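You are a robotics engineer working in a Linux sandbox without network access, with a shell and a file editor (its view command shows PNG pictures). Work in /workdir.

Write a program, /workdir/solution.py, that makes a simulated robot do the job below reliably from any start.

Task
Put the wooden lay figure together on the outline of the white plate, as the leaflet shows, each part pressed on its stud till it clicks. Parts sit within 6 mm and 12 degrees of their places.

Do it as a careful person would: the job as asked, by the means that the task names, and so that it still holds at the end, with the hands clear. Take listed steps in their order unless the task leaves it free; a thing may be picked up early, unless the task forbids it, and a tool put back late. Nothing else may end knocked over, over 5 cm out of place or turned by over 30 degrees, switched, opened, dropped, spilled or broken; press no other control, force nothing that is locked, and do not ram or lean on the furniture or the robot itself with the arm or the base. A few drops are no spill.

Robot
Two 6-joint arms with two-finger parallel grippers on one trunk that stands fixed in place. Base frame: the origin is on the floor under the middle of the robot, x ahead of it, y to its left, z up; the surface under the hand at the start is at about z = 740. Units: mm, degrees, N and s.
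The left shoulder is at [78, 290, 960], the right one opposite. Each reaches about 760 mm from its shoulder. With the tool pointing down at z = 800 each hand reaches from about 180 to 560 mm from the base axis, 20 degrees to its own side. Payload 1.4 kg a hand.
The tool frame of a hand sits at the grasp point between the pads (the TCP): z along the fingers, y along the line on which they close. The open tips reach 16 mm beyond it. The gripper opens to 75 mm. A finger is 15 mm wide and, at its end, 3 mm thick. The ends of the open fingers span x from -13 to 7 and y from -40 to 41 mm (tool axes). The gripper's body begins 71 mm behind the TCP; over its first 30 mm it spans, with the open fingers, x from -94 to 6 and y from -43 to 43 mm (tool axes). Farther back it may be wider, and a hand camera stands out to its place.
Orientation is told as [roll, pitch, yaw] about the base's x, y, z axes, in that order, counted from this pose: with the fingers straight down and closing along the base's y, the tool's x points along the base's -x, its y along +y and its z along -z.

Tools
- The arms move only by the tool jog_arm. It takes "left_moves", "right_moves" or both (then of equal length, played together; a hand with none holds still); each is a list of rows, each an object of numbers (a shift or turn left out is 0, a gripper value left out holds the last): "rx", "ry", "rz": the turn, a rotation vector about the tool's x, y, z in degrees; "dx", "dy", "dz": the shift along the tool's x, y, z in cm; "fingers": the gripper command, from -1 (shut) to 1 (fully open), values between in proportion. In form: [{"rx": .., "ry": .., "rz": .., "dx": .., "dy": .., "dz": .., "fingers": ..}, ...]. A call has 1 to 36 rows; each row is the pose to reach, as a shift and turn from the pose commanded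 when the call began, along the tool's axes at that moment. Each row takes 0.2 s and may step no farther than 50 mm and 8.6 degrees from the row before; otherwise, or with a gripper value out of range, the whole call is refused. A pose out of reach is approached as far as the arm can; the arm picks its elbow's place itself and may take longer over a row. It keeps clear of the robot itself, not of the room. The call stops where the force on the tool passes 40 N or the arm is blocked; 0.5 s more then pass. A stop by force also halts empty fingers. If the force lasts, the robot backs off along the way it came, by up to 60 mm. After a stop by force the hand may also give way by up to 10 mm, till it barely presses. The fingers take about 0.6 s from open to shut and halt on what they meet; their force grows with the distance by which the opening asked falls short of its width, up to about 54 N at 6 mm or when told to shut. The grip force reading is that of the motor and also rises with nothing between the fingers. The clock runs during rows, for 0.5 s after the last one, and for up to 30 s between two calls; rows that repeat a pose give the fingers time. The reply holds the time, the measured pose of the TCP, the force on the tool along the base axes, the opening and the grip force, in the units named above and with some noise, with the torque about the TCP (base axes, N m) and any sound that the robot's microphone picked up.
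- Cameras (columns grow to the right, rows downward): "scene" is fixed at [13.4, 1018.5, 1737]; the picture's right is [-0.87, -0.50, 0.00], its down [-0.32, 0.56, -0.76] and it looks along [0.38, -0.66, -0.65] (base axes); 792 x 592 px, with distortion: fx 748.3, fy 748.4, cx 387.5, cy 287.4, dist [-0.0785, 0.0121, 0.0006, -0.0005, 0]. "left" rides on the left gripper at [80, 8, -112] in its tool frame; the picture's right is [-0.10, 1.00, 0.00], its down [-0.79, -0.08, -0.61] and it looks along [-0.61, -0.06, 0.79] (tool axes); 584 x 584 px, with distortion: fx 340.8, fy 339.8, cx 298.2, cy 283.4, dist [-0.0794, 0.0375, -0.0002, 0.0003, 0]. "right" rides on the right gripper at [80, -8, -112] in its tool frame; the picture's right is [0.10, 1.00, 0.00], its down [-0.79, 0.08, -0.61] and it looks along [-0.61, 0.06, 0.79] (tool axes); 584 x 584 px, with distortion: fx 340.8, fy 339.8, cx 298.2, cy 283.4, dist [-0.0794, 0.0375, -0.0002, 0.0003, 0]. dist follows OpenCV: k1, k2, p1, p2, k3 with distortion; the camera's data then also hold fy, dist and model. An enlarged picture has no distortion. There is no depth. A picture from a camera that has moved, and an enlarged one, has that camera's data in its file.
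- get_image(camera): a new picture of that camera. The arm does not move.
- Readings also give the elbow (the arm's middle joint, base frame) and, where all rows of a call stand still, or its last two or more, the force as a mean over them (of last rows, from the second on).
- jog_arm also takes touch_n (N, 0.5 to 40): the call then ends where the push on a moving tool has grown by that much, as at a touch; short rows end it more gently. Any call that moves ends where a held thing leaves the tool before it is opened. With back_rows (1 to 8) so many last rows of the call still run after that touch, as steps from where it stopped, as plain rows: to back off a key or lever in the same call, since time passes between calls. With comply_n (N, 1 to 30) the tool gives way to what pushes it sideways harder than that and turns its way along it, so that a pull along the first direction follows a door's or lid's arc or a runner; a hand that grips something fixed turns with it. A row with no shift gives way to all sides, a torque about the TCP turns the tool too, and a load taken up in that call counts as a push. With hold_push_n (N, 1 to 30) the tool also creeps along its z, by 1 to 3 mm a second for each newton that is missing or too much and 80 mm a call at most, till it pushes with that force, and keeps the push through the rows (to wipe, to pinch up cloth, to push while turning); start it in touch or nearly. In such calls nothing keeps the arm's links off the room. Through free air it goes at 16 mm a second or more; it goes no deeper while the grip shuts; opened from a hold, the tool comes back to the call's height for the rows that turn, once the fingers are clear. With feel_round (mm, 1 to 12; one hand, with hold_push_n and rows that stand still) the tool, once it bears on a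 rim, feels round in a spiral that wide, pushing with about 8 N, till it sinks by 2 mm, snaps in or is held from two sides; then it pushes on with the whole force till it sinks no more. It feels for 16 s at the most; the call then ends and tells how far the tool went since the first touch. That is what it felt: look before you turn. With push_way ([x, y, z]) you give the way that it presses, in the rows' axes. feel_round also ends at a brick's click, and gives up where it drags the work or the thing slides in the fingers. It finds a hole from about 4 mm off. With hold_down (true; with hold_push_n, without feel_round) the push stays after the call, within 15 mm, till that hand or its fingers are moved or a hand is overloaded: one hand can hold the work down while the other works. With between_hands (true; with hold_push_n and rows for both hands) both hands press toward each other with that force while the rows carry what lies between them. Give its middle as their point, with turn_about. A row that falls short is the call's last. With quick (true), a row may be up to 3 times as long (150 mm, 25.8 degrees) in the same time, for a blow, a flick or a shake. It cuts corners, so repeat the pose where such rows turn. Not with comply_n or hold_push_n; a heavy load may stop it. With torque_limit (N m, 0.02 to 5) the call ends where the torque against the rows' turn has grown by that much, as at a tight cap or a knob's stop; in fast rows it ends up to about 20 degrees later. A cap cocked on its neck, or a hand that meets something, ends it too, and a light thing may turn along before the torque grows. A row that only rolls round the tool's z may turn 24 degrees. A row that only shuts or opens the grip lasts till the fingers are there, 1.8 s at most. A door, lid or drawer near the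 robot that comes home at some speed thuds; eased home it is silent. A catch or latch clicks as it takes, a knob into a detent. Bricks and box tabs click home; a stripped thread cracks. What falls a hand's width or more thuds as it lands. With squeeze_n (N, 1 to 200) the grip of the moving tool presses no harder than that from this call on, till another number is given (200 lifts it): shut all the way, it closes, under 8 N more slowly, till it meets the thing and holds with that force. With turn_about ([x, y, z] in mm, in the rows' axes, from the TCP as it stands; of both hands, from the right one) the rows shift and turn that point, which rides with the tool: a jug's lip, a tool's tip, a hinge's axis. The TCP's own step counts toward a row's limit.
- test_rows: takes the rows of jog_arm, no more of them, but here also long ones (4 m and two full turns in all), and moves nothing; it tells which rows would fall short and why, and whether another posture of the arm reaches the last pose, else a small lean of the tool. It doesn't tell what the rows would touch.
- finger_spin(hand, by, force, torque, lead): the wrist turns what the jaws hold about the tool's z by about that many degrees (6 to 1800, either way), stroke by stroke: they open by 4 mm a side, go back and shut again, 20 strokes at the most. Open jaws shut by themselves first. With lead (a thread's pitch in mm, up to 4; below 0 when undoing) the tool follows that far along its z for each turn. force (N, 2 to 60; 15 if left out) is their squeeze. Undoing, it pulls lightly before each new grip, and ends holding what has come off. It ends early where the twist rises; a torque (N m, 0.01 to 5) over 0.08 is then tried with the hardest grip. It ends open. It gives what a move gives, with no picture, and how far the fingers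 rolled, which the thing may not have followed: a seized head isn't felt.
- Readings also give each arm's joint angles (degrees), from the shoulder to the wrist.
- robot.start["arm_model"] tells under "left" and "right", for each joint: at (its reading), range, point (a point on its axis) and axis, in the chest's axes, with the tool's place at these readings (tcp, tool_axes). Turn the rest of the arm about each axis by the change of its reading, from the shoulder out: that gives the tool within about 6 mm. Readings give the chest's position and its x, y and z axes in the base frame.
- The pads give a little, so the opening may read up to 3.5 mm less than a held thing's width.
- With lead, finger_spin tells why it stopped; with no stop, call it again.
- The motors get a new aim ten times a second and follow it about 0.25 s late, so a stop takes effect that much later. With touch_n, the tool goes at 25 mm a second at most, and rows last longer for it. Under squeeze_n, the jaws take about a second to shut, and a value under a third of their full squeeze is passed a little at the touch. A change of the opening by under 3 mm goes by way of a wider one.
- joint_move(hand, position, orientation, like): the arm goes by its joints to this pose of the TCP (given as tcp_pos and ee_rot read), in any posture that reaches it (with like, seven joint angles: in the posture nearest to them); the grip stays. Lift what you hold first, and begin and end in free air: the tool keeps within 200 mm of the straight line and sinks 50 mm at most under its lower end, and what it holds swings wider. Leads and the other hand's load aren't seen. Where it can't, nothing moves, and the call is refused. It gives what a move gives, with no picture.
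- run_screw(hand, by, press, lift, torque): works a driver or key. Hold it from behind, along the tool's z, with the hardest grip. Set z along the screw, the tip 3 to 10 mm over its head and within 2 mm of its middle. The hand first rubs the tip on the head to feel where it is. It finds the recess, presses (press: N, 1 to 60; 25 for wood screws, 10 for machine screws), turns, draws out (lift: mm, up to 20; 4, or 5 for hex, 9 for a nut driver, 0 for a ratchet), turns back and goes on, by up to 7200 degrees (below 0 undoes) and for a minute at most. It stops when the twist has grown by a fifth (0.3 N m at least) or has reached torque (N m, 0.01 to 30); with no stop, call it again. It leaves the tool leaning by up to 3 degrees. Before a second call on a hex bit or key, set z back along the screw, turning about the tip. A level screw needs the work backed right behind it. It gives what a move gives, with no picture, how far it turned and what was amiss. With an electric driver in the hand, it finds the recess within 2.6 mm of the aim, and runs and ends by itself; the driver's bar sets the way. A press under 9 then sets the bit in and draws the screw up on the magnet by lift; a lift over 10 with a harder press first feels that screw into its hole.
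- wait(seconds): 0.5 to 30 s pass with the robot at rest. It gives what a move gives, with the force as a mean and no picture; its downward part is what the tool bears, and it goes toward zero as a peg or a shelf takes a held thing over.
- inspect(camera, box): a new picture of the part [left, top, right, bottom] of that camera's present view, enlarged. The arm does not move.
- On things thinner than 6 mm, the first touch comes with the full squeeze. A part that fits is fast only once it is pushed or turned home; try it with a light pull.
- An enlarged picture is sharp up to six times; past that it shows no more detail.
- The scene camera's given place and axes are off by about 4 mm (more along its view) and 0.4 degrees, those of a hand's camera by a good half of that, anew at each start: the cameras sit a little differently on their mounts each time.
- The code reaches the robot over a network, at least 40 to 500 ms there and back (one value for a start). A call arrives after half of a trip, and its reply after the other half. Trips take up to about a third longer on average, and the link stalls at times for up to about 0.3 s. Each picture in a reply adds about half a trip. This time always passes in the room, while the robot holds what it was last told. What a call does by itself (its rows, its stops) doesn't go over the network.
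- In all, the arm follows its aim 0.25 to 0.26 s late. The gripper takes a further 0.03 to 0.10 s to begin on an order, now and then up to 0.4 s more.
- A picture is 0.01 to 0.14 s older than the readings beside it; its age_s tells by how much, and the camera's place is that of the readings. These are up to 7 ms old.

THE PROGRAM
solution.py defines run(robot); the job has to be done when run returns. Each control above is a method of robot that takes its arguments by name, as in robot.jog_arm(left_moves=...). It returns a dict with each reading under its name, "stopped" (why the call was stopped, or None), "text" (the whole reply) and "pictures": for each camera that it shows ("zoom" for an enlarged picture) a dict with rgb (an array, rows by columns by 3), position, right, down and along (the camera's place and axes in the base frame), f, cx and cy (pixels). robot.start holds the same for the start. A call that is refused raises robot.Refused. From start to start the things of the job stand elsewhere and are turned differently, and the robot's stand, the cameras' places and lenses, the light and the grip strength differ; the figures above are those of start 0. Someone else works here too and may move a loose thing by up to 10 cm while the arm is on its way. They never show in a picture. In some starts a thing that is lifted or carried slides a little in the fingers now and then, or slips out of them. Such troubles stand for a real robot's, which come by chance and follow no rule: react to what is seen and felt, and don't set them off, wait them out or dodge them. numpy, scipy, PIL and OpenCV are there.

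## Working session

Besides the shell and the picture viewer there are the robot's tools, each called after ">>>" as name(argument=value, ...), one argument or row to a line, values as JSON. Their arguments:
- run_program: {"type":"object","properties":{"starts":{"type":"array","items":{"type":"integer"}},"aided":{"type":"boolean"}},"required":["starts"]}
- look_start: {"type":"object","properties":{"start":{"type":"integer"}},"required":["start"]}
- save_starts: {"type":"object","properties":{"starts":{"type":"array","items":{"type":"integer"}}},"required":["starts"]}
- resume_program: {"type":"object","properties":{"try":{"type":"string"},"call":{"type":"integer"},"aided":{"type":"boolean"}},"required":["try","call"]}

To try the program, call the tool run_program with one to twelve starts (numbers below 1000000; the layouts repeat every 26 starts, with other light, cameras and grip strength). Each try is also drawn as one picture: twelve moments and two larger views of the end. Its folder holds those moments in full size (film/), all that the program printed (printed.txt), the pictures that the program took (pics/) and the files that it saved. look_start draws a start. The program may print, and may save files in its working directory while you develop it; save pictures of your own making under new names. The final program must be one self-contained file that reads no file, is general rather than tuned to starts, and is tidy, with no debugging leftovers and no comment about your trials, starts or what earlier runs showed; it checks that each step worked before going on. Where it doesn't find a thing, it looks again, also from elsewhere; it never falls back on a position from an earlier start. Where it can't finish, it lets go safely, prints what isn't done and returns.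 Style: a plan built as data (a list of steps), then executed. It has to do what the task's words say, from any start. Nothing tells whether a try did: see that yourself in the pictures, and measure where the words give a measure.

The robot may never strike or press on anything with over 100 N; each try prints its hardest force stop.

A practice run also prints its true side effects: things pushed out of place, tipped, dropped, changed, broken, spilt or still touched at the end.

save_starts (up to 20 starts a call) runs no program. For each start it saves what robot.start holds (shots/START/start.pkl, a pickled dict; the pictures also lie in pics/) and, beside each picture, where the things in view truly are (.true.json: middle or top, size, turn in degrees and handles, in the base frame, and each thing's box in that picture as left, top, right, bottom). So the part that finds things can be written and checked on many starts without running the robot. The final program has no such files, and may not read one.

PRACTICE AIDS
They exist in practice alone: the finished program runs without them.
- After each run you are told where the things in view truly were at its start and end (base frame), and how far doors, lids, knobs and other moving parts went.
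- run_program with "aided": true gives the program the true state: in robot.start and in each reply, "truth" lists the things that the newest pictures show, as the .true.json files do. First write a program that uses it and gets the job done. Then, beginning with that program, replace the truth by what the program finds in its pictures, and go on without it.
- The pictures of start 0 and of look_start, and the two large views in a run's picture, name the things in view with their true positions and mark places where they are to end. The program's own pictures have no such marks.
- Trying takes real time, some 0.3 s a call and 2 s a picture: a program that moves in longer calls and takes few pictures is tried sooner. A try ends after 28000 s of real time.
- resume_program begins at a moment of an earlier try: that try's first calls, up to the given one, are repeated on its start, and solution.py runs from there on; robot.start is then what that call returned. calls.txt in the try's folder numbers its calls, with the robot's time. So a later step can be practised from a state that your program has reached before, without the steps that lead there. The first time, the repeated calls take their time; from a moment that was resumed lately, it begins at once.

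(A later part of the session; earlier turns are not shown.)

>>> run_program(
  starts=[179,205,231,257,283,309,335,361],
)

```text
start 179: the program ran to its end; ended at 358 s after 227 calls; force stops 0; side effects: none; picture: runs/048_start179/film.png
truly, at the start (base frame, mm): wooden pelvis middle [770.0, -342.0, 750.0], turned 25.0 degrees; wooden waist middle [652.0, -311.0, 758.0], turned 92.0 degrees; wooden chest middle [708.0, 351.0, 760.0], turned 80.0 degrees; wooden neck middle [369.0, 383.0, 750.0], turned 170.0 degrees; wooden head middle [658.0, 492.0, 751.0], turned -123.0 degrees; pale thigh middle [369.0, 226.0, 750.0], turned -80.0 degrees; pale shin middle [524.0, 301.0, 758.0], turned -135.0 degrees; pale foot middle [405.0, 316.0, 757.0], turned 68.0 degrees; pale upper arm middle [479.0, 423.0, 758.0], turned 96.0 degrees; pale forearm middle [452.0, 25.0, 757.0], turned 176.0 degrees; pale hand middle [452.0, 145.0, 757.0], turned -180.0 degrees; dark thigh middle [452.0, -166.0, 759.0], turned 162.0 degrees; dark shin middle [494.0, -447.0, 758.0], turned -60.0 degrees; dark foot middle [373.0, -73.0, 748.0], turned -126.0 degrees; dark upper arm middle [452.0, -105.0, 758.0], turned 141.0 degrees; dark forearm middle [386.0, -355.0, 756.0], turned 33.0 degrees
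truly, at the end (base frame, mm): wooden pelvis middle [458.0, 6.0, 768.0], turned -86.0 degrees; wooden waist middle [652.0, -311.0, 758.0], turned 92.0 degrees; wooden chest middle [708.0, 351.0, 760.0], turned 80.0 degrees; wooden neck middle [369.0, 383.0, 750.0], turned 170.0 degrees; wooden head middle [658.0, 492.0, 751.0], turned -123.0 degrees; pale thigh middle [490.0, 341.0, 759.0], turned 54.0 degrees; pale shin middle [524.0, 301.0, 758.0], turned -135.0 degrees; pale foot middle [405.0, 316.0, 757.0], turned 68.0 degrees; pale upper arm middle [478.0, 423.0, 758.0], turned 96.0 degrees; pale forearm middle [456.0, 529.0, 748.0], turned -72.0 degrees; pale hand middle [559.0, 403.0, 757.0], turned 112.0 degrees; dark thigh middle [472.0, -558.0, 750.0], turned 27.0 degrees; dark shin middle [494.0, -447.0, 758.0], turned -60.0 degrees; dark foot middle [473.0, -308.0, 757.0], turned 74.0 degrees; dark upper arm middle [507.0, 528.0, 749.0], turned -106.0 degrees; dark forearm middle [386.0, -355.0, 755.0], turned 33.0 degrees
step 3 placed 1 open 0 snaps 1 pops 0 off 0.2 mm 0.5 deg calls 227 real 730 cpu 52 mem 296

start 205: the program ran to its end; ended at 421 s after 238 calls; force stops 0; side effects: none; picture: runs/048_start205/film.png
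truly, at the start (base frame, mm): wooden pelvis middle [770.0, -342.0, 750.0], turned 25.0 degrees; wooden waist middle [652.0, -311.0, 758.0], turned 92.0 degrees; wooden chest middle [708.0, 351.0, 760.0], turned 80.0 degrees; wooden neck middle [369.0, 383.0, 750.0], turned 170.0 degrees; wooden head middle [657.0, 492.0, 751.0], turned -123.0 degrees; pale thigh middle [369.0, 226.0, 750.0], turned -80.0 degrees; pale shin middle [524.0, 301.0, 758.0], turned -135.0 degrees; pale foot middle [405.0, 316.0, 757.0], turned 68.0 degrees; pale upper arm middle [478.0, 423.0, 758.0], turned 96.0 degrees; pale forearm middle [452.0, 25.0, 757.0], turned 176.0 degrees; pale hand middle [452.0, 145.0, 757.0], turned -180.0 degrees; dark thigh middle [452.0, -165.0, 759.0], turned 162.0 degrees; dark shin middle [494.0, -446.0, 758.0], turned -60.0 degrees; dark foot middle [373.0, -73.0, 748.0], turned -126.0 degrees; dark upper arm middle [452.0, -105.0, 758.0], turned 141.0 degrees; dark forearm middle [386.0, -355.0, 756.0], turned 33.0 degrees
truly, at the end (base frame, mm): wooden pelvis middle [469.0, 5.0, 768.0], turned -86.0 degrees; wooden waist middle [652.0, -311.0, 758.0], turned 92.0 degrees; wooden chest middle [708.0, 351.0, 760.0], turned 80.0 degrees; wooden neck middle [369.0, 383.0, 750.0], turned 170.0 degrees; wooden head middle [657.0, 492.0, 751.0], turned -123.0 degrees; pale thigh middle [626.0, 276.0, 759.0], turned 9.0 degrees; pale shin middle [524.0, 301.0, 758.0], turned -135.0 degrees; pale foot middle [405.0, 316.0, 757.0], turned 68.0 degrees; pale upper arm middle [478.0, 423.0, 758.0], turned 96.0 degrees; pale forearm middle [456.0, 551.0, 748.0], turned -71.0 degrees; pale hand middle [541.0, 402.0, 757.0], turned 113.0 degrees; dark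 thigh middle [523.0, -351.0, 759.0], turned 71.0 degrees; dark shin middle [494.0, -446.0, 758.0], turned -60.0 degrees; dark foot middle [454.0, -514.0, 748.0], turned 74.0 degrees; dark upper arm middle [524.0, 509.0, 749.0], turned 74.0 degrees; dark forearm middle [386.0, -355.0, 755.0], turned 33.0 degrees
step 3 placed 1 open 0 snaps 1 pops 0 off 0.3 mm 0.4 deg calls 238 real 818 cpu 47 mem 302

start 231: the program ran to its end; ended at 362 s after 219 calls; force stops 0; side effects: none; picture: runs/048_start231/film.png
truly, at the start (base frame, mm): wooden pelvis middle [770.0, -342.0, 750.0], turned 25.0 degrees; wooden waist middle [652.0, -311.0, 758.0], turned 92.0 degrees; wooden chest middle [708.0, 351.0, 760.0], turned 80.0 degrees; wooden neck middle [369.0, 383.0, 750.0], turned 170.0 degrees; wooden head middle [658.0, 492.0, 751.0], turned -123.0 degrees; pale thigh middle [369.0, 226.0, 750.0], turned -80.0 degrees; pale shin middle [524.0, 301.0, 758.0], turned -135.0 degrees; pale foot middle [405.0, 316.0, 757.0], turned 68.0 degrees; pale upper arm middle [479.0, 423.0, 758.0], turned 96.0 degrees; pale forearm middle [452.0, 25.0, 757.0], turned 176.0 degrees; pale hand middle [452.0, 145.0, 757.0], turned -180.0 degrees; dark thigh middle [452.0, -166.0, 759.0], turned 162.0 degrees; dark shin middle [494.0, -447.0, 758.0], turned -60.0 degrees; dark foot middle [373.0, -73.0, 748.0], turned -126.0 degrees; dark upper arm middle [452.0, -105.0, 758.0], turned 141.0 degrees; dark forearm middle [386.0, -355.0, 756.0], turned 33.0 degrees
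truly, at the end (base frame, mm): wooden pelvis middle [460.0, 6.0, 768.0], turned -87.0 degrees; wooden waist middle [652.0, -311.0, 758.0], turned 92.0 degrees; wooden chest middle [708.0, 351.0, 760.0], turned 80.0 degrees; wooden neck middle [369.0, 383.0, 750.0], turned 170.0 degrees; wooden head middle [658.0, 492.0, 751.0], turned -123.0 degrees; pale thigh middle [489.0, 339.0, 759.0], turned 54.0 degrees; pale shin middle [524.0, 301.0, 758.0], turned -135.0 degrees; pale foot middle [405.0, 316.0, 757.0], turned 68.0 degrees; pale upper arm middle [478.0, 423.0, 758.0], turned 96.0 degrees; pale forearm middle [456.0, 529.0, 748.0], turned -72.0 degrees; pale hand middle [559.0, 403.0, 757.0], turned -68.0 degrees; dark thigh middle [539.0, -350.0, 759.0], turned -109.0 degrees; dark shin middle [494.0, -447.0, 758.0], turned -60.0 degrees; dark foot middle [454.0, -312.0, 757.0], turned -106.0 degrees; dark upper arm middle [508.0, 527.0, 749.0], turned -106.0 degrees; dark forearm middle [386.0, -355.0, 755.0], turned 33.0 degrees
step 3 placed 1 open 0 snaps 1 pops 0 off 0.4 mm 0.1 deg calls 219 real 732 cpu 44 mem 296

start 257: the program ran to its end; ended at 387 s after 241 calls; force stops 0; side effects: none; picture: runs/048_start257/film.png
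truly, at the start (base frame, mm): wooden pelvis middle [770.0, -342.0, 750.0], turned 25.0 degrees; wooden waist middle [652.0, -311.0, 758.0], turned 92.0 degrees; wooden chest middle [708.0, 351.0, 760.0], turned 80.0 degrees; wooden neck middle [369.0, 383.0, 750.0], turned 170.0 degrees; wooden head middle [657.0, 492.0, 751.0], turned -123.0 degrees; pale thigh middle [369.0, 226.0, 750.0], turned -80.0 degrees; pale shin middle [524.0, 301.0, 758.0], turned -135.0 degrees; pale foot middle [405.0, 316.0, 757.0], turned 68.0 degrees; pale upper arm middle [478.0, 423.0, 758.0], turned 96.0 degrees; pale forearm middle [452.0, 25.0, 757.0], turned 176.0 degrees; pale hand middle [452.0, 145.0, 757.0], turned -180.0 degrees; dark thigh middle [452.0, -165.0, 759.0], turned 162.0 degrees; dark shin middle [494.0, -446.0, 758.0], turned -60.0 degrees; dark foot middle [373.0, -73.0, 748.0], turned -126.0 degrees; dark upper arm middle [452.0, -105.0, 758.0], turned 141.0 degrees; dark forearm middle [386.0, -355.0, 756.0], turned 33.0 degrees
truly, at the end (base frame, mm): wooden pelvis middle [466.0, 5.0, 768.0], turned -84.0 degrees; wooden waist middle [652.0, -311.0, 758.0], turned 92.0 degrees; wooden chest middle [708.0, 351.0, 760.0], turned 80.0 degrees; wooden neck middle [369.0, 383.0, 750.0], turned 170.0 degrees; wooden head middle [657.0, 492.0, 751.0], turned -123.0 degrees; pale thigh middle [610.0, 276.0, 759.0], turned 10.0 degrees; pale shin middle [524.0, 301.0, 758.0], turned -135.0 degrees; pale foot middle [405.0, 316.0, 757.0], turned 68.0 degrees; pale upper arm middle [478.0, 423.0, 758.0], turned 96.0 degrees; pale forearm middle [455.0, 528.0, 748.0], turned -72.0 degrees; pale hand middle [541.0, 403.0, 757.0], turned -68.0 degrees;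 dark thigh middle [473.0, -331.0, 759.0], turned 49.0 degrees; dark shin middle [494.0, -446.0, 758.0], turned -60.0 degrees; dark foot middle [455.0, -516.0, 748.0], turned 97.0 degrees; dark upper arm middle [524.0, 507.0, 749.0], turned 73.0 degrees; dark forearm middle [386.0, -355.0, 755.0], turned 33.0 degrees
step 3 placed 1 open 0 snaps 1 pops 0 off 0.3 mm 0.3 deg calls 241 real 742 cpu 43 mem 301

start 283: the program ran to its end; ended at 355 s after 231 calls; force stops 0; side effects: none; picture: runs/048_start283/film.png
truly, at the start (base frame, mm): wooden pelvis middle [770.0, -342.0, 750.0], turned 25.0 degrees; wooden waist middle [652.0, -311.0, 758.0], turned 92.0 degrees; wooden chest middle [708.0, 351.0, 760.0], turned 80.0 degrees; wooden neck middle [369.0, 383.0, 750.0], turned 170.0 degrees; wooden head middle [657.0, 492.0, 751.0], turned -123.0 degrees; pale thigh middle [369.0, 226.0, 750.0], turned -80.0 degrees; pale shin middle [524.0, 301.0, 758.0], turned -135.0 degrees; pale foot middle [405.0, 316.0, 757.0], turned 68.0 degrees; pale upper arm middle [478.0, 423.0, 758.0], turned 96.0 degrees; pale forearm middle [452.0, 25.0, 757.0], turned 176.0 degrees; pale hand middle [452.0, 145.0, 757.0], turned -180.0 degrees; dark thigh middle [452.0, -165.0, 759.0], turned 162.0 degrees; dark shin middle [494.0, -446.0, 758.0], turned -60.0 degrees; dark foot middle [373.0, -73.0, 748.0], turned -126.0 degrees; dark upper arm middle [452.0, -105.0, 758.0], turned 141.0 degrees; dark forearm middle [386.0, -355.0, 756.0], turned 33.0 degrees
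truly, at the end (base frame, mm): wooden pelvis middle [461.0, 6.0, 768.0], turned -85.0 degrees; wooden waist middle [652.0, -311.0, 758.0], turned 92.0 degrees; wooden chest middle [708.0, 351.0, 760.0], turned 80.0 degrees; wooden neck middle [369.0, 383.0, 750.0], turned 170.0 degrees; wooden head middle [657.0, 492.0, 751.0], turned -123.0 degrees; pale thigh middle [627.0, 277.0, 759.0], turned 9.0 degrees; pale shin middle [524.0, 301.0, 758.0], turned -135.0 degrees; pale foot middle [405.0, 316.0, 757.0], turned 68.0 degrees; pale upper arm middle [478.0, 423.0, 758.0], turned 96.0 degrees; pale forearm middle [456.0, 529.0, 748.0], turned -72.0 degrees; pale hand middle [541.0, 404.0, 757.0], turned -90.0 degrees; dark thigh middle [473.0, -328.0, 759.0], turned 49.0 degrees; dark shin middle [494.0, -446.0, 758.0], turned -60.0 degrees; dark foot middle [458.0, -494.0, 748.0], turned 74.0 degrees; dark upper arm middle [523.0, 509.0, 749.0], turned 73.0 degrees; dark forearm middle [386.0, -355.0, 755.0], turned 33.0 degrees
step 3 placed 1 open 0 snaps 1 pops 0 off 0.3 mm 0.6 deg calls 231 real 748 cpu 49 mem 301

start 309: the program ran to its end; ended at 363 s after 233 calls; force stops 0; side effects: figure pale shin on the floor; picture: runs/048_start309/film.png
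truly, at the start (base frame, mm): wooden pelvis middle [770.0, -342.0, 750.0], turned 25.0 degrees; wooden waist middle [652.0, -311.0, 758.0], turned 92.0 degrees; wooden chest middle [708.0, 351.0, 760.0], turned 80.0 degrees; wooden neck middle [369.0, 383.0, 750.0], turned 170.0 degrees; wooden head middle [657.0, 492.0, 751.0], turned -123.0 degrees; pale thigh middle [369.0, 226.0, 750.0], turned -80.0 degrees; pale shin middle [524.0, 301.0, 758.0], turned -135.0 degrees; pale foot middle [405.0, 316.0, 757.0], turned 68.0 degrees; pale upper arm middle [478.0, 423.0, 758.0], turned 96.0 degrees; pale forearm middle [452.0, 25.0, 757.0], turned 176.0 degrees; pale hand middle [452.0, 145.0, 757.0], turned -180.0 degrees; dark thigh middle [452.0, -165.0, 759.0], turned 162.0 degrees; dark shin middle [494.0, -446.0, 758.0], turned -60.0 degrees; dark foot middle [373.0, -73.0, 748.0], turned -126.0 degrees; dark upper arm middle [452.0, -105.0, 758.0], turned 141.0 degrees; dark forearm middle [386.0, -355.0, 756.0], turned 33.0 degrees
truly, at the end (base frame, mm): wooden pelvis middle [458.0, 7.0, 768.0], turned -85.0 degrees; wooden waist middle [652.0, -311.0, 758.0], turned 92.0 degrees; wooden chest middle [708.0, 351.0, 760.0], turned 80.0 degrees; wooden neck middle [369.0, 383.0, 750.0], turned 170.0 degrees; wooden head middle [657.0, 492.0, 751.0], turned -123.0 degrees; pale thigh middle [609.0, 275.0, 759.0], turned 9.0 degrees; pale shin middle [213.0, 164.0, 9.0], turned 124.0 degrees; pale foot middle [405.0, 316.0, 757.0], turned 68.0 degrees; pale upper arm middle [478.0, 423.0, 758.0], turned 96.0 degrees; pale forearm middle [457.0, 525.0, 748.0], turned -72.0 degrees; pale hand middle [540.0, 400.0, 757.0], turned -68.0 degrees; dark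 thigh middle [473.0, -332.0, 759.0], turned 49.0 degrees; dark foot middle [456.0, -497.0, 748.0], turned 96.0 degrees; dark upper arm middle [507.0, 525.0, 749.0], turned -107.0 degrees; dark forearm middle [386.0, -355.0, 755.0], turned 33.0 degrees; dark hand middle [658.0, -393.0, 757.0], turned -171.0 degrees
step 3 placed 1 open 0 snaps 1 pops 0 off 0.3 mm 0.4 deg calls 233 real 770 cpu 50 mem 301

start 335: the program ran to its end; ended at 370 s after 238 calls; force stops 0; side effects: none; picture: runs/048_start335/film.png
truly, at the start (base frame, mm): wooden pelvis middle [770.0, -342.0, 750.0], turned 25.0 degrees; wooden waist middle [652.0, -311.0, 758.0], turned 92.0 degrees; wooden chest middle [708.0, 351.0, 760.0], turned 80.0 degrees; wooden neck middle [369.0, 383.0, 750.0], turned 170.0 degrees; wooden head middle [658.0, 492.0, 751.0], turned -123.0 degrees; pale thigh middle [369.0, 226.0, 750.0], turned -80.0 degrees; pale shin middle [524.0, 301.0, 758.0], turned -135.0 degrees; pale foot middle [405.0, 316.0, 757.0], turned 68.0 degrees; pale upper arm middle [479.0, 423.0, 758.0], turned 96.0 degrees; pale forearm middle [452.0, 25.0, 757.0], turned 176.0 degrees; pale hand middle [452.0, 145.0, 757.0], turned -180.0 degrees; dark thigh middle [452.0, -166.0, 759.0], turned 162.0 degrees; dark shin middle [494.0, -447.0, 758.0], turned -60.0 degrees; dark foot middle [373.0, -73.0, 748.0], turned -126.0 degrees; dark upper arm middle [452.0, -105.0, 758.0], turned 141.0 degrees; dark forearm middle [386.0, -355.0, 756.0], turned 33.0 degrees
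truly, at the end (base frame, mm): wooden pelvis middle [458.0, 5.0, 768.0], turned -86.0 degrees; wooden waist middle [652.0, -311.0, 758.0], turned 92.0 degrees; wooden chest middle [708.0, 351.0, 760.0], turned 80.0 degrees; wooden neck middle [369.0, 383.0, 750.0], turned 170.0 degrees; wooden head middle [658.0, 492.0, 751.0], turned -123.0 degrees; pale thigh middle [628.0, 277.0, 759.0], turned 9.0 degrees; pale shin middle [524.0, 301.0, 758.0], turned -136.0 degrees; pale foot middle [405.0, 316.0, 757.0], turned 68.0 degrees; pale upper arm middle [479.0, 423.0, 758.0], turned 95.0 degrees; pale forearm middle [457.0, 529.0, 748.0], turned -72.0 degrees; pale hand middle [540.0, 402.0, 757.0], turned 112.0 degrees; dark thigh middle [474.0, -329.0, 759.0], turned 49.0 degrees; dark foot middle [455.0, -497.0, 748.0], turned 74.0 degrees; dark upper arm middle [509.0, 528.0, 749.0], turned -107.0 degrees; dark forearm middle [386.0, -355.0, 755.0], turned 33.0 degrees; dark hand middle [658.0, -393.0, 757.0], turned -171.0 degrees
step 3 placed 1 open 0 snaps 1 pops 0 off 0.4 mm 0.1 deg calls 238 real 742 cpu 42 mem 297

start 361: the program ran to its end; ended at 359 s after 226 calls; force stops 0; side effects: none; picture: runs/048_start361/film.png
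truly, at the start (base frame, mm): wooden pelvis middle [770.0, -342.0, 750.0], turned 25.0 degrees; wooden waist middle [652.0, -311.0, 758.0], turned 92.0 degrees; wooden chest middle [708.0, 351.0, 760.0], turned 80.0 degrees; wooden neck middle [369.0, 383.0, 750.0], turned 170.0 degrees; wooden head middle [658.0, 492.0, 751.0], turned -123.0 degrees; pale thigh middle [369.0, 226.0, 750.0], turned -80.0 degrees; pale shin middle [524.0, 301.0, 758.0], turned -135.0 degrees; pale foot middle [405.0, 316.0, 757.0], turned 68.0 degrees; pale upper arm middle [479.0, 423.0, 758.0], turned 96.0 degrees; pale forearm middle [452.0, 25.0, 757.0], turned 176.0 degrees; pale hand middle [452.0, 145.0, 757.0], turned -180.0 degrees; dark thigh middle [452.0, -166.0, 759.0], turned 162.0 degrees; dark shin middle [494.0, -447.0, 758.0], turned -60.0 degrees; dark foot middle [373.0, -73.0, 748.0], turned -126.0 degrees; dark upper arm middle [452.0, -105.0, 758.0], turned 141.0 degrees; dark forearm middle [386.0, -355.0, 756.0], turned 33.0 degrees
truly, at the end (base frame, mm): wooden pelvis middle [455.0, 6.0, 768.0], turned -86.0 degrees; wooden waist middle [652.0, -311.0, 758.0], turned 92.0 degrees; wooden chest middle [708.0, 351.0, 760.0], turned 80.0 degrees; wooden neck middle [369.0, 383.0, 750.0], turned 170.0 degrees; wooden head middle [658.0, 492.0, 751.0], turned -123.0 degrees; pale thigh middle [558.0, 506.0, 750.0], turned 76.0 degrees; pale shin middle [524.0, 301.0, 758.0], turned -136.0 degrees; pale foot middle [405.0, 316.0, 757.0], turned 68.0 degrees; pale upper arm middle [479.0, 423.0, 758.0], turned 95.0 degrees; pale forearm middle [439.0, 508.0, 748.0], turned -72.0 degrees; pale hand middle [540.0, 403.0, 757.0], turned -90.0 degrees;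 dark thigh middle [473.0, -330.0, 759.0], turned 49.0 degrees; dark shin middle [494.0, -447.0, 758.0], turned -60.0 degrees; dark foot middle [473.0, -516.0, 748.0], turned 97.0 degrees; dark upper arm middle [489.0, 528.0, 749.0], turned -107.0 degrees; dark forearm middle [386.0, -355.0, 755.0], turned 33.0 degrees
step 3 placed 1 open 0 snaps 1 pops 0 off 0.2 mm 0.5 deg calls 226 real 730 cpu 49 mem 296
```

```bash
cd /workdir && cut -c1-220 runs/048_start309/log.txt | grep -v "study\|sight\|EYE" | head -90; ls runs/048_start309 runs/048_start309/dbg | head -80
```

```text
[0    0] STEP 0 look_round []
[6   23]    fingers True 0.82/157 [ 2.3  0.5 -3.5]
[12   40]    fingers True 0.83/157 [-1.7  1.6  0.8]
[69  183] STEP 1 clear_the_way []
[69  186]    spot cost 5.6 [ 515. -388.  749.]
[69  186]  plan red bag right at [ 375. -295.  742.] tilt 19 tip [-2.1  0.   9.4] lean -0 w 16.0 open 32.0 cost 2.0 slack 39 staged
[72  197]    refit red bag 0.79/262 [ 2.9  2.3 -0.1  0.9 -1.3 -2.3]
[77  206]    grip 0.0 -> 14.7 [-0.8 -0.1  2.1] aim [ 0.3 -0.1  0.2  2.1  1.1  0.7]
[79  210]    load True 0.67/100 [ 1.2 -1.2  1.3  1.3  0.3 -0.6]
[79  212]    spot cost 4.0 [ 543. -429.  749.]
[81  222]    load True 0.66/99 [-0.5 -0.4  0.2  0.4  0.  -0.6]
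[83  226]    grip 25.2 -> 24.9 [-1.1  0.6 -0.1] aim [ 0.  -0.   0.3  0.8  0.5 -2. ]
[85  229]    refit red bag 0.77/227 [-0.9  0.1 -0.3  0.6 -0.9  0.9]
[85  230]    spot cost 2.7 [ 465. -390.  749.]
[85  230]  plan dark thigh right at [ 499. -183.  750.] tilt 0 tip [27.4 -0.   3. ] lean -0 w 23.8 open 39.8 cost 0.4 slack 30 staged
[87  237]    refit dark thigh 0.79/424 [ 0.  -0.4 -0.3  1.1 -1.5 -0.2]
[91  244]    grip 0.0 -> 21.9 [0.1 0.7 1. ] aim [ 0.1 -0.2 -0.1  0.3  0.8 -1.4]
[93  249]    load True 0.84/361 [ 1.4 -0.1 -0.3  0.5  0.3  1.4]
[93  250]    spot cost 4.2 [ 465. -390.  749.]
[95  263]    load True 0.78/361 [-1.   0.1  0.4  0.  -0.5 -0.2]
[97  272]    grip 32.4 -> 32.6 [0.3 0.2 2.9] aim [ 0.  -0.1 -0.4  0.7 -0.4 -1.4]
[99  276]    refit dark thigh 0.72/419 [-2.8  0.6 -0.5  0.1 -1.4  0.1]
[99  278]    spot cost 3.1 [516. 517. 740.]
[99  278]  plan dark upper arm left at [ 489. -123.  750.] tilt 0 tip [23.7  0.   5.5] lean 30 w 18.9 open 34.9 cost 1.0 slack 17 staged
[102  293]    refit dark upper arm 0.71/368 [-0.5 -0.1  0.2  1.5 -0.6 -0. ]
[107  306]    grip 0.0 -> 16.4 [-1.2  1.4  1. ] aim [ 0.1 -0.2 -0.1 -0.3 -0.3 -1.4]
[109  310]    load True 0.69/279 [ 2.6  0.1  3.4 -1.4 -1.3  0.9]
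[109  311]    spot cost 2.5 [499. 538. 740.]
[111  325]    load True 0.70/280 [ 0.3 -0.1 -0.3  0.5  0.2  0.2]
[113  330]    grip 26.9 -> 27.1 [-0.6  0.2  0.5] aim [ 0.1  0.1  0.2 -1.2  0.2 -3.3]
[115  333]    refit dark upper arm 0.79/366 [ 1.1  0.6  0.2 -0.3  1.4  1.7]
[115  335]    spot cost 4.7 [ 510. -571.  740.]
[115  335]  plan dark foot right at [385. -76. 741.] tilt 0 tip [23.8  0.   4.7] lean 20 w 17.9 open 26.9 cost 0.6 slack 36 staged
[118  351]    refit dark foot 0.83/234 [ 0.5 -0.1 -0.1  0.4  1.1 -0.6]
[123  365]    grip 0.0 -> 16.4 [-0.1  0.1 -0.6] aim [ 0.1 -0.1  0.2  0.7  0.6 -0.3]
[125  370]    load True 0.81/159 [ 0.3 -0.2 -0.3  0.9  0.1  0.4]
[125  370]    spot cost 3.9 [ 471. -534.  740.]
[127  385]    load True 0.80/162 [ 0.3 -0.  -0.2  0.1  0.1  0.1]
[129  390]    grip 26.9 -> 27.1 [-0.9  0.8  2. ] aim [-0.3  0.2 -0.  -2.3  0.2 -0.6]
[131  395]    refit dark foot 0.81/248 [-1.   0.   0.3  1.   1.2  1.8]
[131  396]    spot cost 2.5 [449. 534. 740.]
[131  396]  plan pale forearm left at [484.   7. 750.] tilt 0 tip [23.2 -0.   3.9] lean 10 w 16.9 open 32.9 cost 0.3 slack 33 staged
[134  409]    refit pale forearm 0.86/353 [-0.6 -0.1 -0.   1.7 -0.4 -0.2]
[137  424]    grip 0.0 -> 15.3 [1.1 0.  0.3] aim [ 0.2 -0.1  0.2  0.6  0.7 -0.9]
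[139  429]    load True 0.89/253 [ 1.1  0.4 -0.7  0.3  0.4  1.2]
[139  430]    spot cost 4.2 [449. 534. 740.]
[141  447]    load True 0.81/251 [ 0.1  0.2 -0.1 -0.2  0.1 -0.1]
[143  454]    grip 25.8 -> 26.1 [-0.1  0.5  0.6] aim [-0.3 -0.  -0.2 -0.8  1.1 -2.9]
[145  458]    refit pale forearm 0.89/362 [ 0.7 -0.1  0.1  0.2  0.9  1.8]
[145  459]    spot cost 1.7 [553. 364. 749.]
[145  459]  plan pale hand left at [479. 128. 750.] tilt 0 tip [23.1 -0.   3. ] lean -0 w 16.0 open 32.0 cost 0.0 slack 40 staged
[147  468]    refit pale hand 0.79/343 [ 0.  -0.2  0.  -0.  -0.7 -0.3]
[150  475]    grip 0.0 -> 14.9 [-0.1  0.1  1.8] aim [-0.1 -0.1 -0.1  0.1  0.9 -1.6]
[152  480]    load True 0.75/241 [-0.7 -0.3 -0.  -0.1 -0.1 -0.3]
[152  480]    spot cost 2.1 [537. 403. 749.]
[154  493]    load True 0.81/239 [ 0.5  0.  -0.1  0.   0.1  0.1]
[156  500]    grip 25.4 -> 25.4 [0.2 0.6 0.1] aim [ 0.1  0.2  0.3 -0.6  0.3 -4.6]
[158  505]    refit pale hand 0.83/343 [ 0.1 -0.5  0.1  0.2  0.7  2.3]
[158  506]    spot cost 6.1 [573. 258. 749.]
[158  506]  plan pale thigh left at [374. 247. 740.] tilt 1 tip [-0.5  0.  10.3] lean 10 w 16.0 open 25.0 cost 2.1 slack 36 staged
[160  518]    refit pale thigh 0.86/401 [ 0.4  0.9  0.2 -1.8  0.7  0.4]
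[163  523]    grip 0.0 -> 14.4 [-1.  -0.2  1.2] aim [-0.3 -0.1 -0.3 -0.2 -0.1 -0.4]
[165  529]    load True 0.87/145 [-0.2 -0.1  0.2  1.  -0.  -0.5]
[165  530]    spot cost 3.7 [573. 258. 749.]
[167  541]    load True 0.80/147 [-0.8  0.2  0.1 -0.4 -0.2  0.5]
[169  547]    grip 24.9 -> 24.7 [ 0.  -0.1 -0.4] aim [ 0.  -0.1  0.   0.6  0.7 -2.5]
[171  551]    refit pale thigh 0.83/397 [0.3 0.  0.2 0.3 1.5 3. ]
[171  551] STEP 2 pull_plate []
[177  567]    grip 0.0 -> 5.3 [-2.2  0.9 -0.1] aim [-0.1 -0.3 -0.2 -0.9 -0.5 -0.8]
   !! call 181 t 267.5 ['heard: thud']
[182  589]    grip 25.0 -> 25.4 [ 1.  -0.8  0. ] aim [-0.1  0.1 -0.1 -0.  -0.8  1.4]
[185  596] STEP 3 assemble ['wooden pelvis']
[185  599]    spot cost 29.6 [480. 112. 758.]
[185  599]  plan wooden pelvis right at [ 781. -358.  741.] tilt 1 tip [-25.6  -1.6  14.8] lean 54 w 5.9 open 10.9 cost 12.3 slack 6 staged
[188  614]    refit wooden pelvis 0.64/343 [ 0.4  1.  -0.1  1.5 -1.7  0.2]
[191  620]    grip 0.0 -> 4.7 [-2.8  0.5  0.4] aim [ 0.2  0.2  0.2 -0.1  0.8 -1. ]
[193  623]    load True 0.74/270 [ 0.3 -1.1 -2.1  2.8 -2.   1.7]
[193  623]    seating [ inf  0.   2.  11.2]
[193  624]    spot cost 1.4 [480. 112. 758.]
[195  634]    load True 0.68/267 [-0.8 -1.7 -0.1 -0.3 -0.1  0.5]
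[195  635]    spot cost 1.6 [498.  26. 758.]
[197  642]    load True 0.64/268 [ 0.4 -0.  -0.1 -0.2  0.   0.1]
[197  643]    spot cost 2.1 [ 530. -160.  758.]
[199  656]    load True 0.70/268 [-0.3  0.2 -0.2 -0.1 -0.  -0.2]
[201  661]    grip 15.2 -> 15.7 [-1.   0.2  0.9] aim [-0.1  0.2  0.1  0.   0.  -2.4]
[203  664]    refit wooden pelvis 0.58/357 [-0.1 -0.3 -0.3  1.2 -0.   1.1]
[203  665]  plan wooden pelvis right at [ 531. -158.  759.] tilt 0 tip [5.3 0.  5.2] lean 20 w 54.0 open 70.0 cost 0.4 slack 20 direct
[205  672]    refit wooden pelvis 0.66/553 [-0.   0.3  0.2 -1.2  1.  -0.5]
[208  679]    grip 0.0 -> 52.6 [1.3 0.2 1.9] aim [-0.2  0.1  0.1  0.   0.3 -2.1]
[210  683]    load True 0.59/466 [-0.1  0.2 -0.3 -1.1  0.1  0.3]
runs/048_start309:
calls.txt
ck
dbg
film
film.png
fits.pkl
log.txt
pics
printed.txt
solution.py

runs/048_start309/dbg:
0072_refit_red_bag.jpg
0079_load_red_bag.jpg
0081_load_red_bag.jpg
0085_refit_red_bag.jpg
0087_refit_dark_thigh.jpg
0093_load_dark_thigh.jpg
0095_load_dark_thigh.jpg
0099_refit_dark_thigh.jpg
0102_refit_dark_upper_arm.jpg
0109_load_dark_upper_arm.jpg
0111_load_dark_upper_arm.jpg
0115_refit_dark_upper_arm.jpg
0118_refit_dark_foot.jpg
0125_load_dark_foot.jpg
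0127_load_dark_foot.jpg
0131_refit_dark_foot.jpg
0134_refit_pale_forearm.jpg
0139_load_pale_forearm.jpg
0141_load_pale_forearm.jpg
0145_refit_pale_forearm.jpg
0147_refit_pale_hand.jpg
0152_load_pale_hand.jpg
0154_load_pale_hand.jpg
0158_refit_pale_hand.jpg
0160_refit_pale_thigh.jpg
0165_load_pale_thigh.jpg
0167_load_pale_thigh.jpg
0171_refit_pale_thigh.jpg
0188_refit_wooden_pelvis.jpg
0193_load_wooden_pelvis.jpg
0195_load_wooden_pelvis.jpg
0197_load_wooden_pelvis.jpg
0199_load_wooden_pelvis.jpg
0203_refit_wooden_pelvis.jpg
0205_refit_wooden_pelvis.jpg
0210_load_wooden_pelvis.jpg
0212_load_wooden_pelvis.jpg
0214_load_wooden_pelvis.jpg
0217_load_wooden_pelvis.jpg
0219_load_wooden_pelvis.jpg
0221_load_wooden_pelvis.jpg
0223_load_wooden_pelvis.jpg
```

View /workdir/runs/048_start309/film.png

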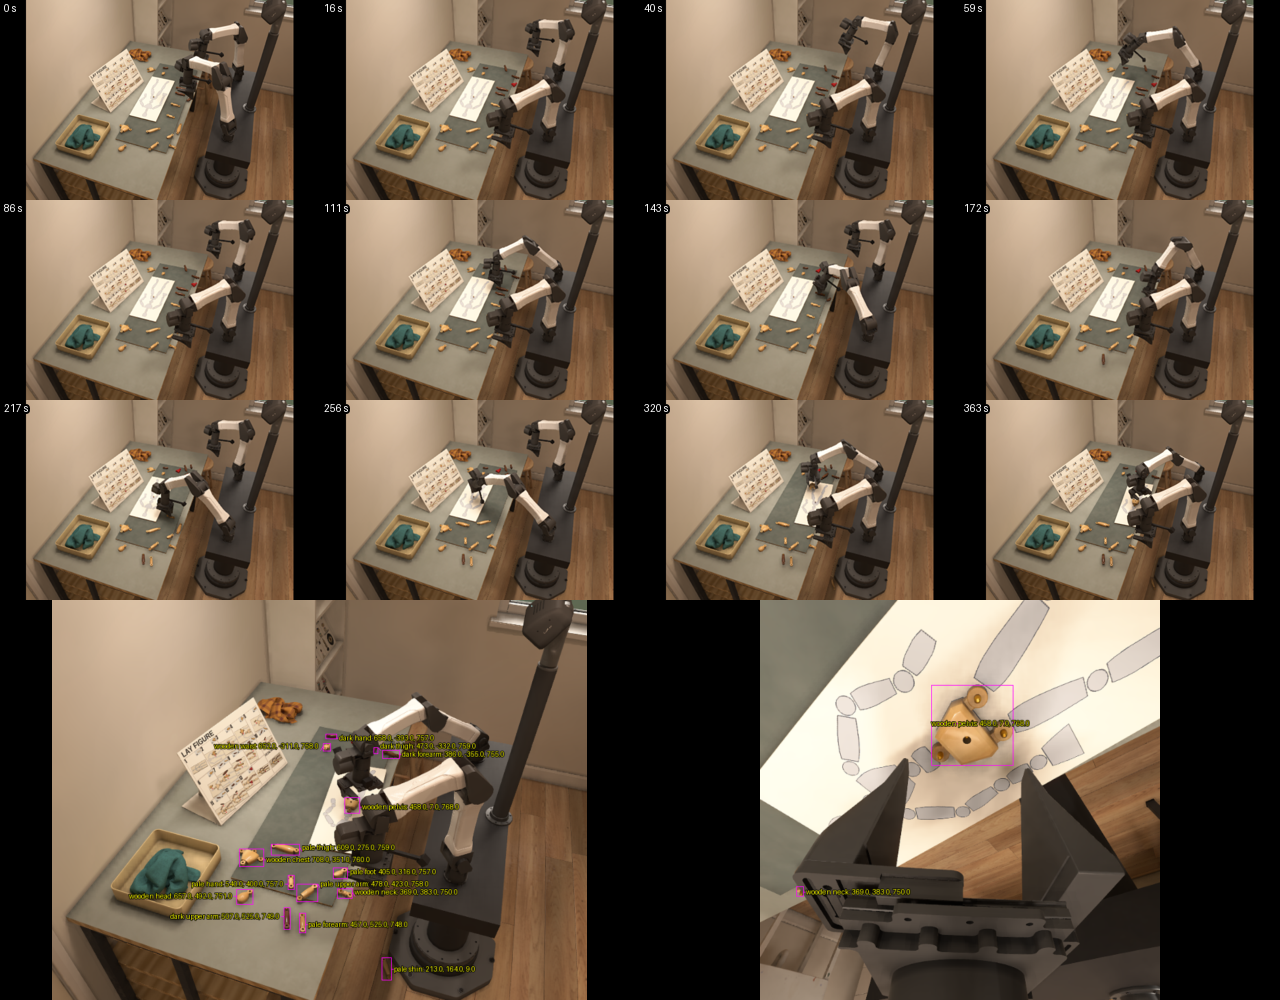

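```bash
cd /workdir && sed -n 272,345p src/k_job.py; ls runs/048_start309/film; ls runs/048_start309/pics | tail -130 | head -70; sed -n 168,186p runs/048_start309/calls.txt | cut -c1-200
```

```text
    def work_place(self):
        frame = self.bench.frame
        return shifted(frame, -X * np.clip(frame[0, 3] - WORK_DISTANCE, 0, LONGEST_PULL))

    def in_the_way(self):
        later = self.work_place()
        return [name for name, T in self.loose.items() if min(
            self.bench.outside(apply(T, PARTS[name].corners), plate)[1].min() for plate in (blend(self.plate, later, .5), later)) < 10]

    # --------------------------------------------------------------------------------------------------- steps

    def look_round(self):
        self.find_plate()
        for arm in self.arms:
            self.calibrate(arm)
        self.survey()
        for name in PARTS:
            if name not in self.loose:
                with suppress(Setback):  # it may come to light when other parts have been taken away
                    self.search(name, self.plate[:3, 3])

    def clear_the_way(self):
        """Moves the parts that lie between the plate and its work place."""
        later = self.work_place()
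        for _ in range(2 * len(PARTS)):
            if gap(later, self.plate)[0] < 15 or not self.in_the_way():
                return
            self.pick(self.in_the_way()[0], later)
            self.put_down(later)

    def pull_plate(self):
        """Draws the plate towards the robot by its stud."""
        later = self.work_place()
        grasps = Grasps.at(PLATE, [((0, 0, 5), yaw, 2 * STUD_RADIUS, 0, 0) for yaw in range(0, 180, 15)])
        for _ in range(3):
            if gap(later, self.plate)[0] < 15:
                return
            relief = relief_of(self.bench, self.plate, self.things())
            costs = [grasps.cost + grasps.rate(arm, self.plate, relief)[0] + reach_cost(arm.slack(later @ grasps.T)) for arm in self.arms]
            a, k = np.unravel_index(np.argmin(costs), np.shape(costs))
            arm = self.arms[a]
            self.travel(arm, shifted(self.plate @ grasps.T[k], HOVER * Z), 25)
            if self.sight_plate(arm, arm.look_at(apply(self.plate, ring((0, 0), 70, 0)), 20), 10, 1):
                self.close_on(arm, "plate", self.plate, grasps[k], 25)
                start, way = arm.tool, later[:3, 3] - self.plate[:3, 3]
                for share in np.linspace(0, 1, int(norm(way) / 50) + 2)[1:]:
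                    if not arm.line(shifted(start, share * way), pace=10):
                        break
                self.belief.place_plate(shifted(self.plate, arm.tool[:3, 3] - start[:3, 3]), 5)
                arm.grip(25)
                arm.nudge(45 * Z)
            self.find_plate_again(arm)
        raise Setback("the plate doesn't come closer")

    def assemble(self, name):
        """Puts a part on its stud and presses it home."""
        pops = self.sounds.count("pop")
        for _ in range(8):
            if name not in self.placed:
                self.clear_seat(name)
                direct = self.pick(name)
                self.insert(name) if direct or self.seating(name)[0] < 6 else self.put_down()
            if name in self.placed and self.press_home(name):
                break
        else:
            raise Setback(f"the {name} doesn't go on its stud")
        if self.sounds.count("pop") > pops or self.open_joints() > 0 or (self.off_outline(name) > NEAR_ENOUGH).any():
            self.straighten(PARTS[name].parent)

    def clear_seat(self, name):
        """Moves the loose parts that lie where the named one is to go."""
        outline = apply(self.plate @ self.seat_of(name), PARTS[name].corners[::3])[:, None, :2]
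        for other, T in list(self.loose.items()):
00_0s.png
01_16s.png
02_40s.png
03_59s.png
04_86s.png
05_111s.png
06_143s.png
07_172s.png
08_217s.png
09_256s.png
10_320s.png
11_363s.png
047_zoom.json
047_zoom.png
049_zoom.json
049_zoom.png
052_zoom.json
052_zoom.png
054_zoom.json
054_zoom.png
057_zoom.json
057_zoom.png
059_zoom.json
059_zoom.png
060_zoom.json
060_zoom.png
061_zoom.json
061_zoom.png
062_zoom.json
062_zoom.png
063_zoom.json
063_zoom.png
067_zoom.json
067_zoom.png
069_zoom.json
069_zoom.png
072_zoom.json
072_zoom.png
074_zoom.json
074_zoom.png
076_zoom.json
076_zoom.png
079_zoom.json
079_zoom.png
080_zoom.json
080_zoom.png
082_zoom.json
082_zoom.png
086_zoom.json
086_zoom.png
094_zoom.json
094_zoom.png
097_zoom.json
097_zoom.png
101_zoom.json
101_zoom.png
104_zoom.json
104_zoom.png
111_zoom.json
111_zoom.png
113_zoom.json
113_zoom.png
118_zoom.json
118_zoom.png
122_zoom.json
122_zoom.png
130_zoom.json
130_zoom.png
133_zoom.json
133_zoom.png
137_zoom.json
137_zoom.png
141_zoom.json
141_zoom.png
149_zoom.json
149_zoom.png
152_zoom.json
152_zoom.png
156_zoom.json
156_zoom.png
160_zoom.json
160_zoom.png
168 250.9 s jog_arm
169 251.9 s jog_arm
170 253.3 s jog_arm
171 253.4 s inspect
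172 256.3 s jog_arm
173 256.4 s inspect
174 257.6 s jog_arm
175 259.2 s jog_arm
176 260.0 s jog_arm
177 261.2 s jog_arm
178 262.8 s jog_arm
179 264.4 s jog_arm
180 265.9 s jog_arm
181 267.5 s jog_arm
182 268.7 s jog_arm
183 269.9 s jog_arm
184 272.4 s jog_arm
185 272.4 s inspect
186 278.8 s jog_arm
```

```bash
cd /workdir && cat src/i_world.py
```

```text
# ------------------------------------------------------------------------------- keeping track of the things

CARRY_HEIGHT = PLATE_TOP + 40  # of the lowest point of the gripper and its load
FARTHEST = 770.  # from a shoulder, that a part can be fetched from
FLAT, ASLANT, IN_HAND = (1, 1, 8, 5, 5, 2), (10, 10, 10, 5, 5, 3), (5, 5, 5, 3, 3, 3)  # how freely a fit may move a part


class Setback(Exception):
    """A move didn't come off; a fresh look may mend it."""


@dataclass
class Load:
    part: Part
    tool: np.ndarray  # in the part's frame
    width: float  # between the fingers
    seat_cost: float

    def at(self, arm):
        return arm.tool @ inv(self.tool)


class World:
    """The arms, and what is known of the plate and the parts."""

    def __init__(self, robot):
        self.robot, self.belief, self.sounds = robot, Belief(), []
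        self.arms = [Arm(robot, hand, self.belief, self.sounds) for hand in SIDE]
        self.bench = self.busy = None
        self.loose = {}  # poses of the loose parts
        self.placed = {}  # poses of the parts of the figure, in the plate's frame
        self.load = None  # in the busy hand

    @property
    def plate(self):
        return self.belief.plate

    def things(self, but=None):
        poses = {name: self.plate @ T for name, T in self.placed.items()} | self.loose
        return [(PARTS[name], T) for name, T in poses.items() if name != but]

    def relief(self, but=None):
        return relief_of(self.bench, self.plate, [(PLATE, self.plate)] + self.things(but))

    def arm_near(self, point):
        return self.arms[int(point[1] < 0)]

    def travel(self, arm, goal, opening=None):
        """Goes up, across and down to the goal, with the other arm out of the way."""
        if self.busy not in (None, arm):
            self.park(self.busy)
        self.busy = arm
        if arm.slack(goal) < -1:
            raise Setback(f"a place is out of the {arm.hand} arm's reach")
        points = gripper_points(FULL_OPENING)
        if self.load:
            points = np.vstack([points, apply(inv(self.load.tool), self.load.part.corners[::10])])
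        clear = max([CARRY_HEIGHT] + [apply(T, part.corners)[:, 2].max() + 15 for part, T in self.things()])

        def lowest(T):
            return apply(T, points)[:, 2].min()

        def at_height(T, height):
            moved = shifted(T, Z * (max(height, clear) - lowest(T)))
            return moved if lowest(T) < clear or arm.slack(moved) > 3 else T

        start, end = (at_height(T, lowest(T)) for T in (arm.tool, goal))
        across = arm.swing(start, end)
        shares = np.linspace(0, 1, len(across) + 1)[1:]
        heights = lowest(start) + shares * (lowest(end) - lowest(start))
        relief, routes = relief_of(self.bench, self.plate, []) if self.bench else None, []
        for back in range(0, 200, 30):  # bowed towards the robot as far as it takes to pass the leaflet
            path = np.array([at_height(shifted(T, -back * np.sin(np.pi * s) * X), h) for T, s, h in zip(across, shares, heights)])
            near = relief.room(apply(path[:-1], points)) < len(ROOMS) - 1 if relief else False
            routes.append((np.sum(near + 2 * (arm.slack(path[:-1]) < -2)), back, path))
            if not np.any(near):
                break
        path = min(routes)[2]
        rise = [start, start] if gap(start, arm.tool)[0] > 3 else []
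        fall = [end, goal] if gap(end, goal)[0] > 3 else []
        if arm.line(*rise, *path, *fall, pace=46, opening=opening, after=len(rise)):
            return
        if self.load or "left the tool" not in arm.reply["text"]:
            raise Setback(f"the {arm.hand} arm was stopped on its way")
        self.travel(arm, goal, opening)

    def park(self, arm):
        self.busy = arm
        self.travel(arm, pose(DOWN, [250, 450 * SIDE[arm.hand], 960]))
        self.busy = None

    def sight_plate(self, arm, view, reach, doubt=0., bare_first=False):
        """Learns from where plate and figure, or else the bare plate, show in the view, up to reach mm from where they should."""
        plate, bare = self.plate, [(PLATE, HERE)]
        ways = [(bare + [(PARTS[name], T) for name, T in self.placed.items()], [(PARTS[name], T) for name, T in self.loose.items()])]
        if self.placed:
            ways.insert(0 if bare_first else 1, (bare, self.things()))
        sigma, pixels = (4, 4, 4, 12, 12, 12), reach * view.f / max(view.T[2, 3] - PLATE_TOP, 80)
        for group, others in ways:
            options = dict(pivot=apply(inv(plate), arm.tool[:3, 3]), others=others)
            fits = [view.fit(group, plate, sigma, (12, 8, 6, 4, 3, 2), **options)] if reach <= 8 else []
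            if not fits or fits[0].share < .68:
                fits.append(view.search(group, plate, sigma, np.clip(pixels, 24, 130), **options))
            fit = max(fits, key=lambda f: f.share)
            if fit.share > .55 and fit.seen > 120:
                self.belief.place_plate(plate, doubt)
                arm.sight_plate(fit)
                view.T = arm.tool @ arm.camera
                return True
        return False

    def facing(self):
        """The yaw at which a hand's picture shows the plate's long side level."""
        return (heading(self.plate) + 180) % 180 - 90

    def view_from_above(self, point, distance, arm=None, row=125):
        arm = arm or self.arm_near(point)
        self.travel(arm, arm.viewpoint(point, distance, self.facing(), row), None if self.load else FULL_OPENING)
        return arm

    def find_plate(self):
        def scene():
            height, width = self.robot.start["pictures"]["scene"]["rgb"].shape[:2]
            return View(self.robot.inspect(camera="scene", box=[0, 0, width, height])["pictures"]["zoom"])

        views = [scene()]
        for arm in self.arms:
            self.park(arm)
        fit = fit_plate(views + [scene()], (.01, .01, 3, 8, 8, .01))
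        self.belief.place_plate(fit.T)
        for arm in self.arms:
            if fit.share < .4:
                self.travel(arm, arm.viewpoint(np.array([560, 60 * SIDE[arm.hand], PLATE_TOP]), 430, 0, 170))
                fit = fit_plate([arm.look()], (5, 5, 5, 20, 20, 20))
                self.belief.place_plate(fit.T, 25)
        if fit.share < .4:
            raise Setback("the plate is not to be seen")

    def calibrate(self, arm):
        """Looks at the plate from a few places to learn how the arm's readings are off."""
        side, found, sightings = SIDE[arm.hand] * Y, False, 0
        for offset, distance, yaw in ((60, 300, 0), (130, 220, -30), (0, 230, -10), (90, 380, 10)):
            target = self.plate[:3, 3] + offset * side - 30 * X
            self.travel(arm, arm.viewpoint(target, distance, self.facing() + yaw * SIDE[arm.hand], 190), FULL_OPENING)
            found = found or arm.find_fingers()
            sightings += self.sight_plate(arm, arm.look(np.array([.1, 0, .9, .8]) * arm.lens[2]), 10 if sightings else 55)
            if found and sightings >= 2:
                return
        if sightings < 2:
            raise Setback(f"the {arm.hand} hand doesn't see the plate")

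    def lookouts(self):
        """Arms and points to look at that cover the table round the plate."""
        middle = self.bench.frame[:3, 3] if self.bench else self.plate[:3, 3]
        return [(arm, middle + [ahead, aside * SIDE[arm.hand], -9]) for arm in self.arms
                for ahead, aside in ((-190, 60), (-190, 340), (30, 340))]

    def overview(self, arm, point, distance=430):
        self.view_from_above(point, distance, arm)
        self.sight_plate(arm, arm.look_at(apply(self.plate, np.c_[PLATE_CORNERS, np.zeros(4)]), 0), 6)
        return arm.look()

    def survey(self):
        """Finds the board and all the loose parts."""
        views = [self.overview(arm, point) for arm, point in self.lookouts()]
        self.bench = self.bench or Bench(views, self.plate)
        self.loose = {}
        names = [name for name in PARTS if name not in self.placed]
        records, done = [], []
        for spot in sorted((spot for view in views for spot in self.spots_in(view)), key=lambda s: (self.remote(s), s[1])):
            if len(self.loose) == len(names):
                break
            if any(norm(spot - other) < 14 for other in done) or any(
                    norm(apply(T, part.corners)[:, :2] - spot[:2], axis=1).min() < 13 for part, T in self.things()):
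                continue
            done.append(spot)
            records.append(self.study(spot, names))
            scores = np.array([[record[n].score if n in record else 0 for n in names] for record in records])
            scores[scores < scores.max(1, keepdims=True) - .1] = 0
            self.loose = {names[j]: records[i][names[j]].T for i, j in zip(*linear_sum_assignment(scores, maximize=True))
                          if scores[i, j] > 0}

    def remote(self, point):
        """Whether a point lies well behind the board, among the things that have no part in the job."""
        return self.bench.outside(point, self.plate)[0] > 65 and apply(inv(self.bench.frame), point)[1] > self.bench.high[1] + 65

    def spots_in(self, view, split=False):
        spots = unexplained(view, self.bench, self.plate, self.things(), split)
        return [spot for spot in spots if norm(np.abs(spot[:2]) - [60, 300]) < FARTHEST]

    def study(self, spot, names, sought=()):
        """Looks closely at a spot and gives the fits of those of the named parts that may be what lies there."""
        arm = self.busy
        if arm:
            f, centre, size = arm.lens
            camera = arm.tool @ arm.camera
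            local, ray = apply(inv(camera), spot), spot - camera[:3, 3]
            column, row = (local[:2] / local[2] * f + centre) / size
            room = 50 * f / local[2] / size
        if not arm or not (room < column < 1 - room and room < row < .43 - room / 2 and unit(ray)[2] < -.72 and norm(ray) < 500):
            arm = self.view_from_above(spot + [0, 70, 0], 370)
        view = arm.look_at(spot + ring((0, 0), 62, 0, 8), 0)
        found = []
        for least, crowded in ((WARM, False), (2 * WARM, False), (WARM, True)):  # wood casts a faint warm glow on the plate
            found.append(Patch(view, spot, self.bench, self.plate, self.things(), least, crowded).recognise(names, sought))
            if any(fit.share > .6 and fit.score > .7 for fit in found[-1].values()):
                break
        fits, stricter = max(found, key=lambda fits: max((fit.score for fit in fits.values()), default=0)), .08 * self.remote(spot)
        return {name: fit for name, fit in fits.items() if fit.score > .6 + stricter and fit.share > .45 + stricter}

    def search(self, name, near):
        """Looks for a part that isn't where it was: near a point first, then everywhere."""
        self.loose.pop(name, None)
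        lookouts = [(None, near, 330), (None, near - 60 * X, 450)] + [(*lookout, 430) for lookout in self.lookouts()]
        for split in (False, True):
            tried = []
            for arm, point, distance in lookouts:
                view = self.overview(arm or self.arm_near(point), point, distance)
                spots = [s for s in self.spots_in(view, split) if not self.remote(s) or norm(s - near) < 110]
                for spot in sorted(spots, key=lambda s: norm(s - near)):
                    if sum(norm(spot - other) < 18 for other in tried) < 2:
                        tried.append(spot)
                        self.identify(spot)
                        if name in self.loose:
                            return
            if split:
                self.survey()
                if name in self.loose:
                    return
        raise Setback(f"the {name} is not to be found")

    def identify(self, spot, favour=.08):
        """Takes note of the loose part at a spot, be it one that is missing (these are favoured) or one that was moved there."""
        names = [name for name in PARTS if name not in self.placed]
        fits = self.study(spot, names, [name for name in names if name not in self.loose])
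        name = max(fits, key=lambda n: fits[n].score + favour * (n not in self.loose), default=None)
        if name and (name not in self.loose or fits[name].score > .72):
            self.loose[name] = fits[name].T

    def refit(self, view, name, T, reach):
        """The pose of a part that should lie within reach mm of T, or None."""
        part = PARTS[name]
        flat = tilt(T) < 4 and self.bench.flat_under(apply(T, part.corners), self.plate, 1)
        if flat:
            T = level_pose(*T[:2, 3], self.bench.level(T[:3, 3], self.plate), heading(T))
        pixels = reach * view.f / norm(T[:3, 3] - view.T[:3, 3])
        group, sigma, others = [(part, HERE)], FLAT if flat else ASLANT, self.things(name)
        fit = view.search(group, T, sigma, min(pixels, 90), .62, others=others)
        if fit.share < .7:
            fit = max(fit, view.fit(group, T, sigma, (12, 8, 6, 4, 3, 2, 2), others=others), key=lambda f: f.share)
        return fit.T if fit.share > .48 and fit.seen > 40 else None

    def refit_load(self, arm, view):
        """Measures how the part sits in the hand, and keeps it from being taken for something behind it."""
        part, grasp = self.load.part, self.load.tool
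        tool, pivot = view.T @ inv(arm.camera), apply(grasp, 10 * Z)
        T, group = tool @ inv(grasp), [(part, HERE)]

        def fitted(start, coarse=()):
            return view.fit(group, start, IN_HAND, (*coarse, 4, 3, 2, 2), pivot=pivot)

        def better(fit, other):
            return other if other.share > fit.share + .04 else fit

        fit = better(fitted(T), fitted(T, (12, 8, 6, 4)))
        turns = [0 * X] + [angle * axis for angle in (12, -12, 25, -25, 42, -42) for axis in (tool[:3, 1], T[:3, 0], T[:3, 2])]
        for k, way in enumerate(turns):
            if fit.share > (.58 if k else .66):
                break
            start = turned_about(apply(T, pivot), turn(way)) @ T
            fit = better(fit, fitted(view.search(group, start, np.multiply(IN_HAND, 2), 40, .66, pivot=pivot).T))
        if fit.share > .5:
            self.load.tool = inv(fit.T) @ tool
        view.blind.append((part, inv(self.load.tool @ arm.camera)))
        return fit.share > .5
```

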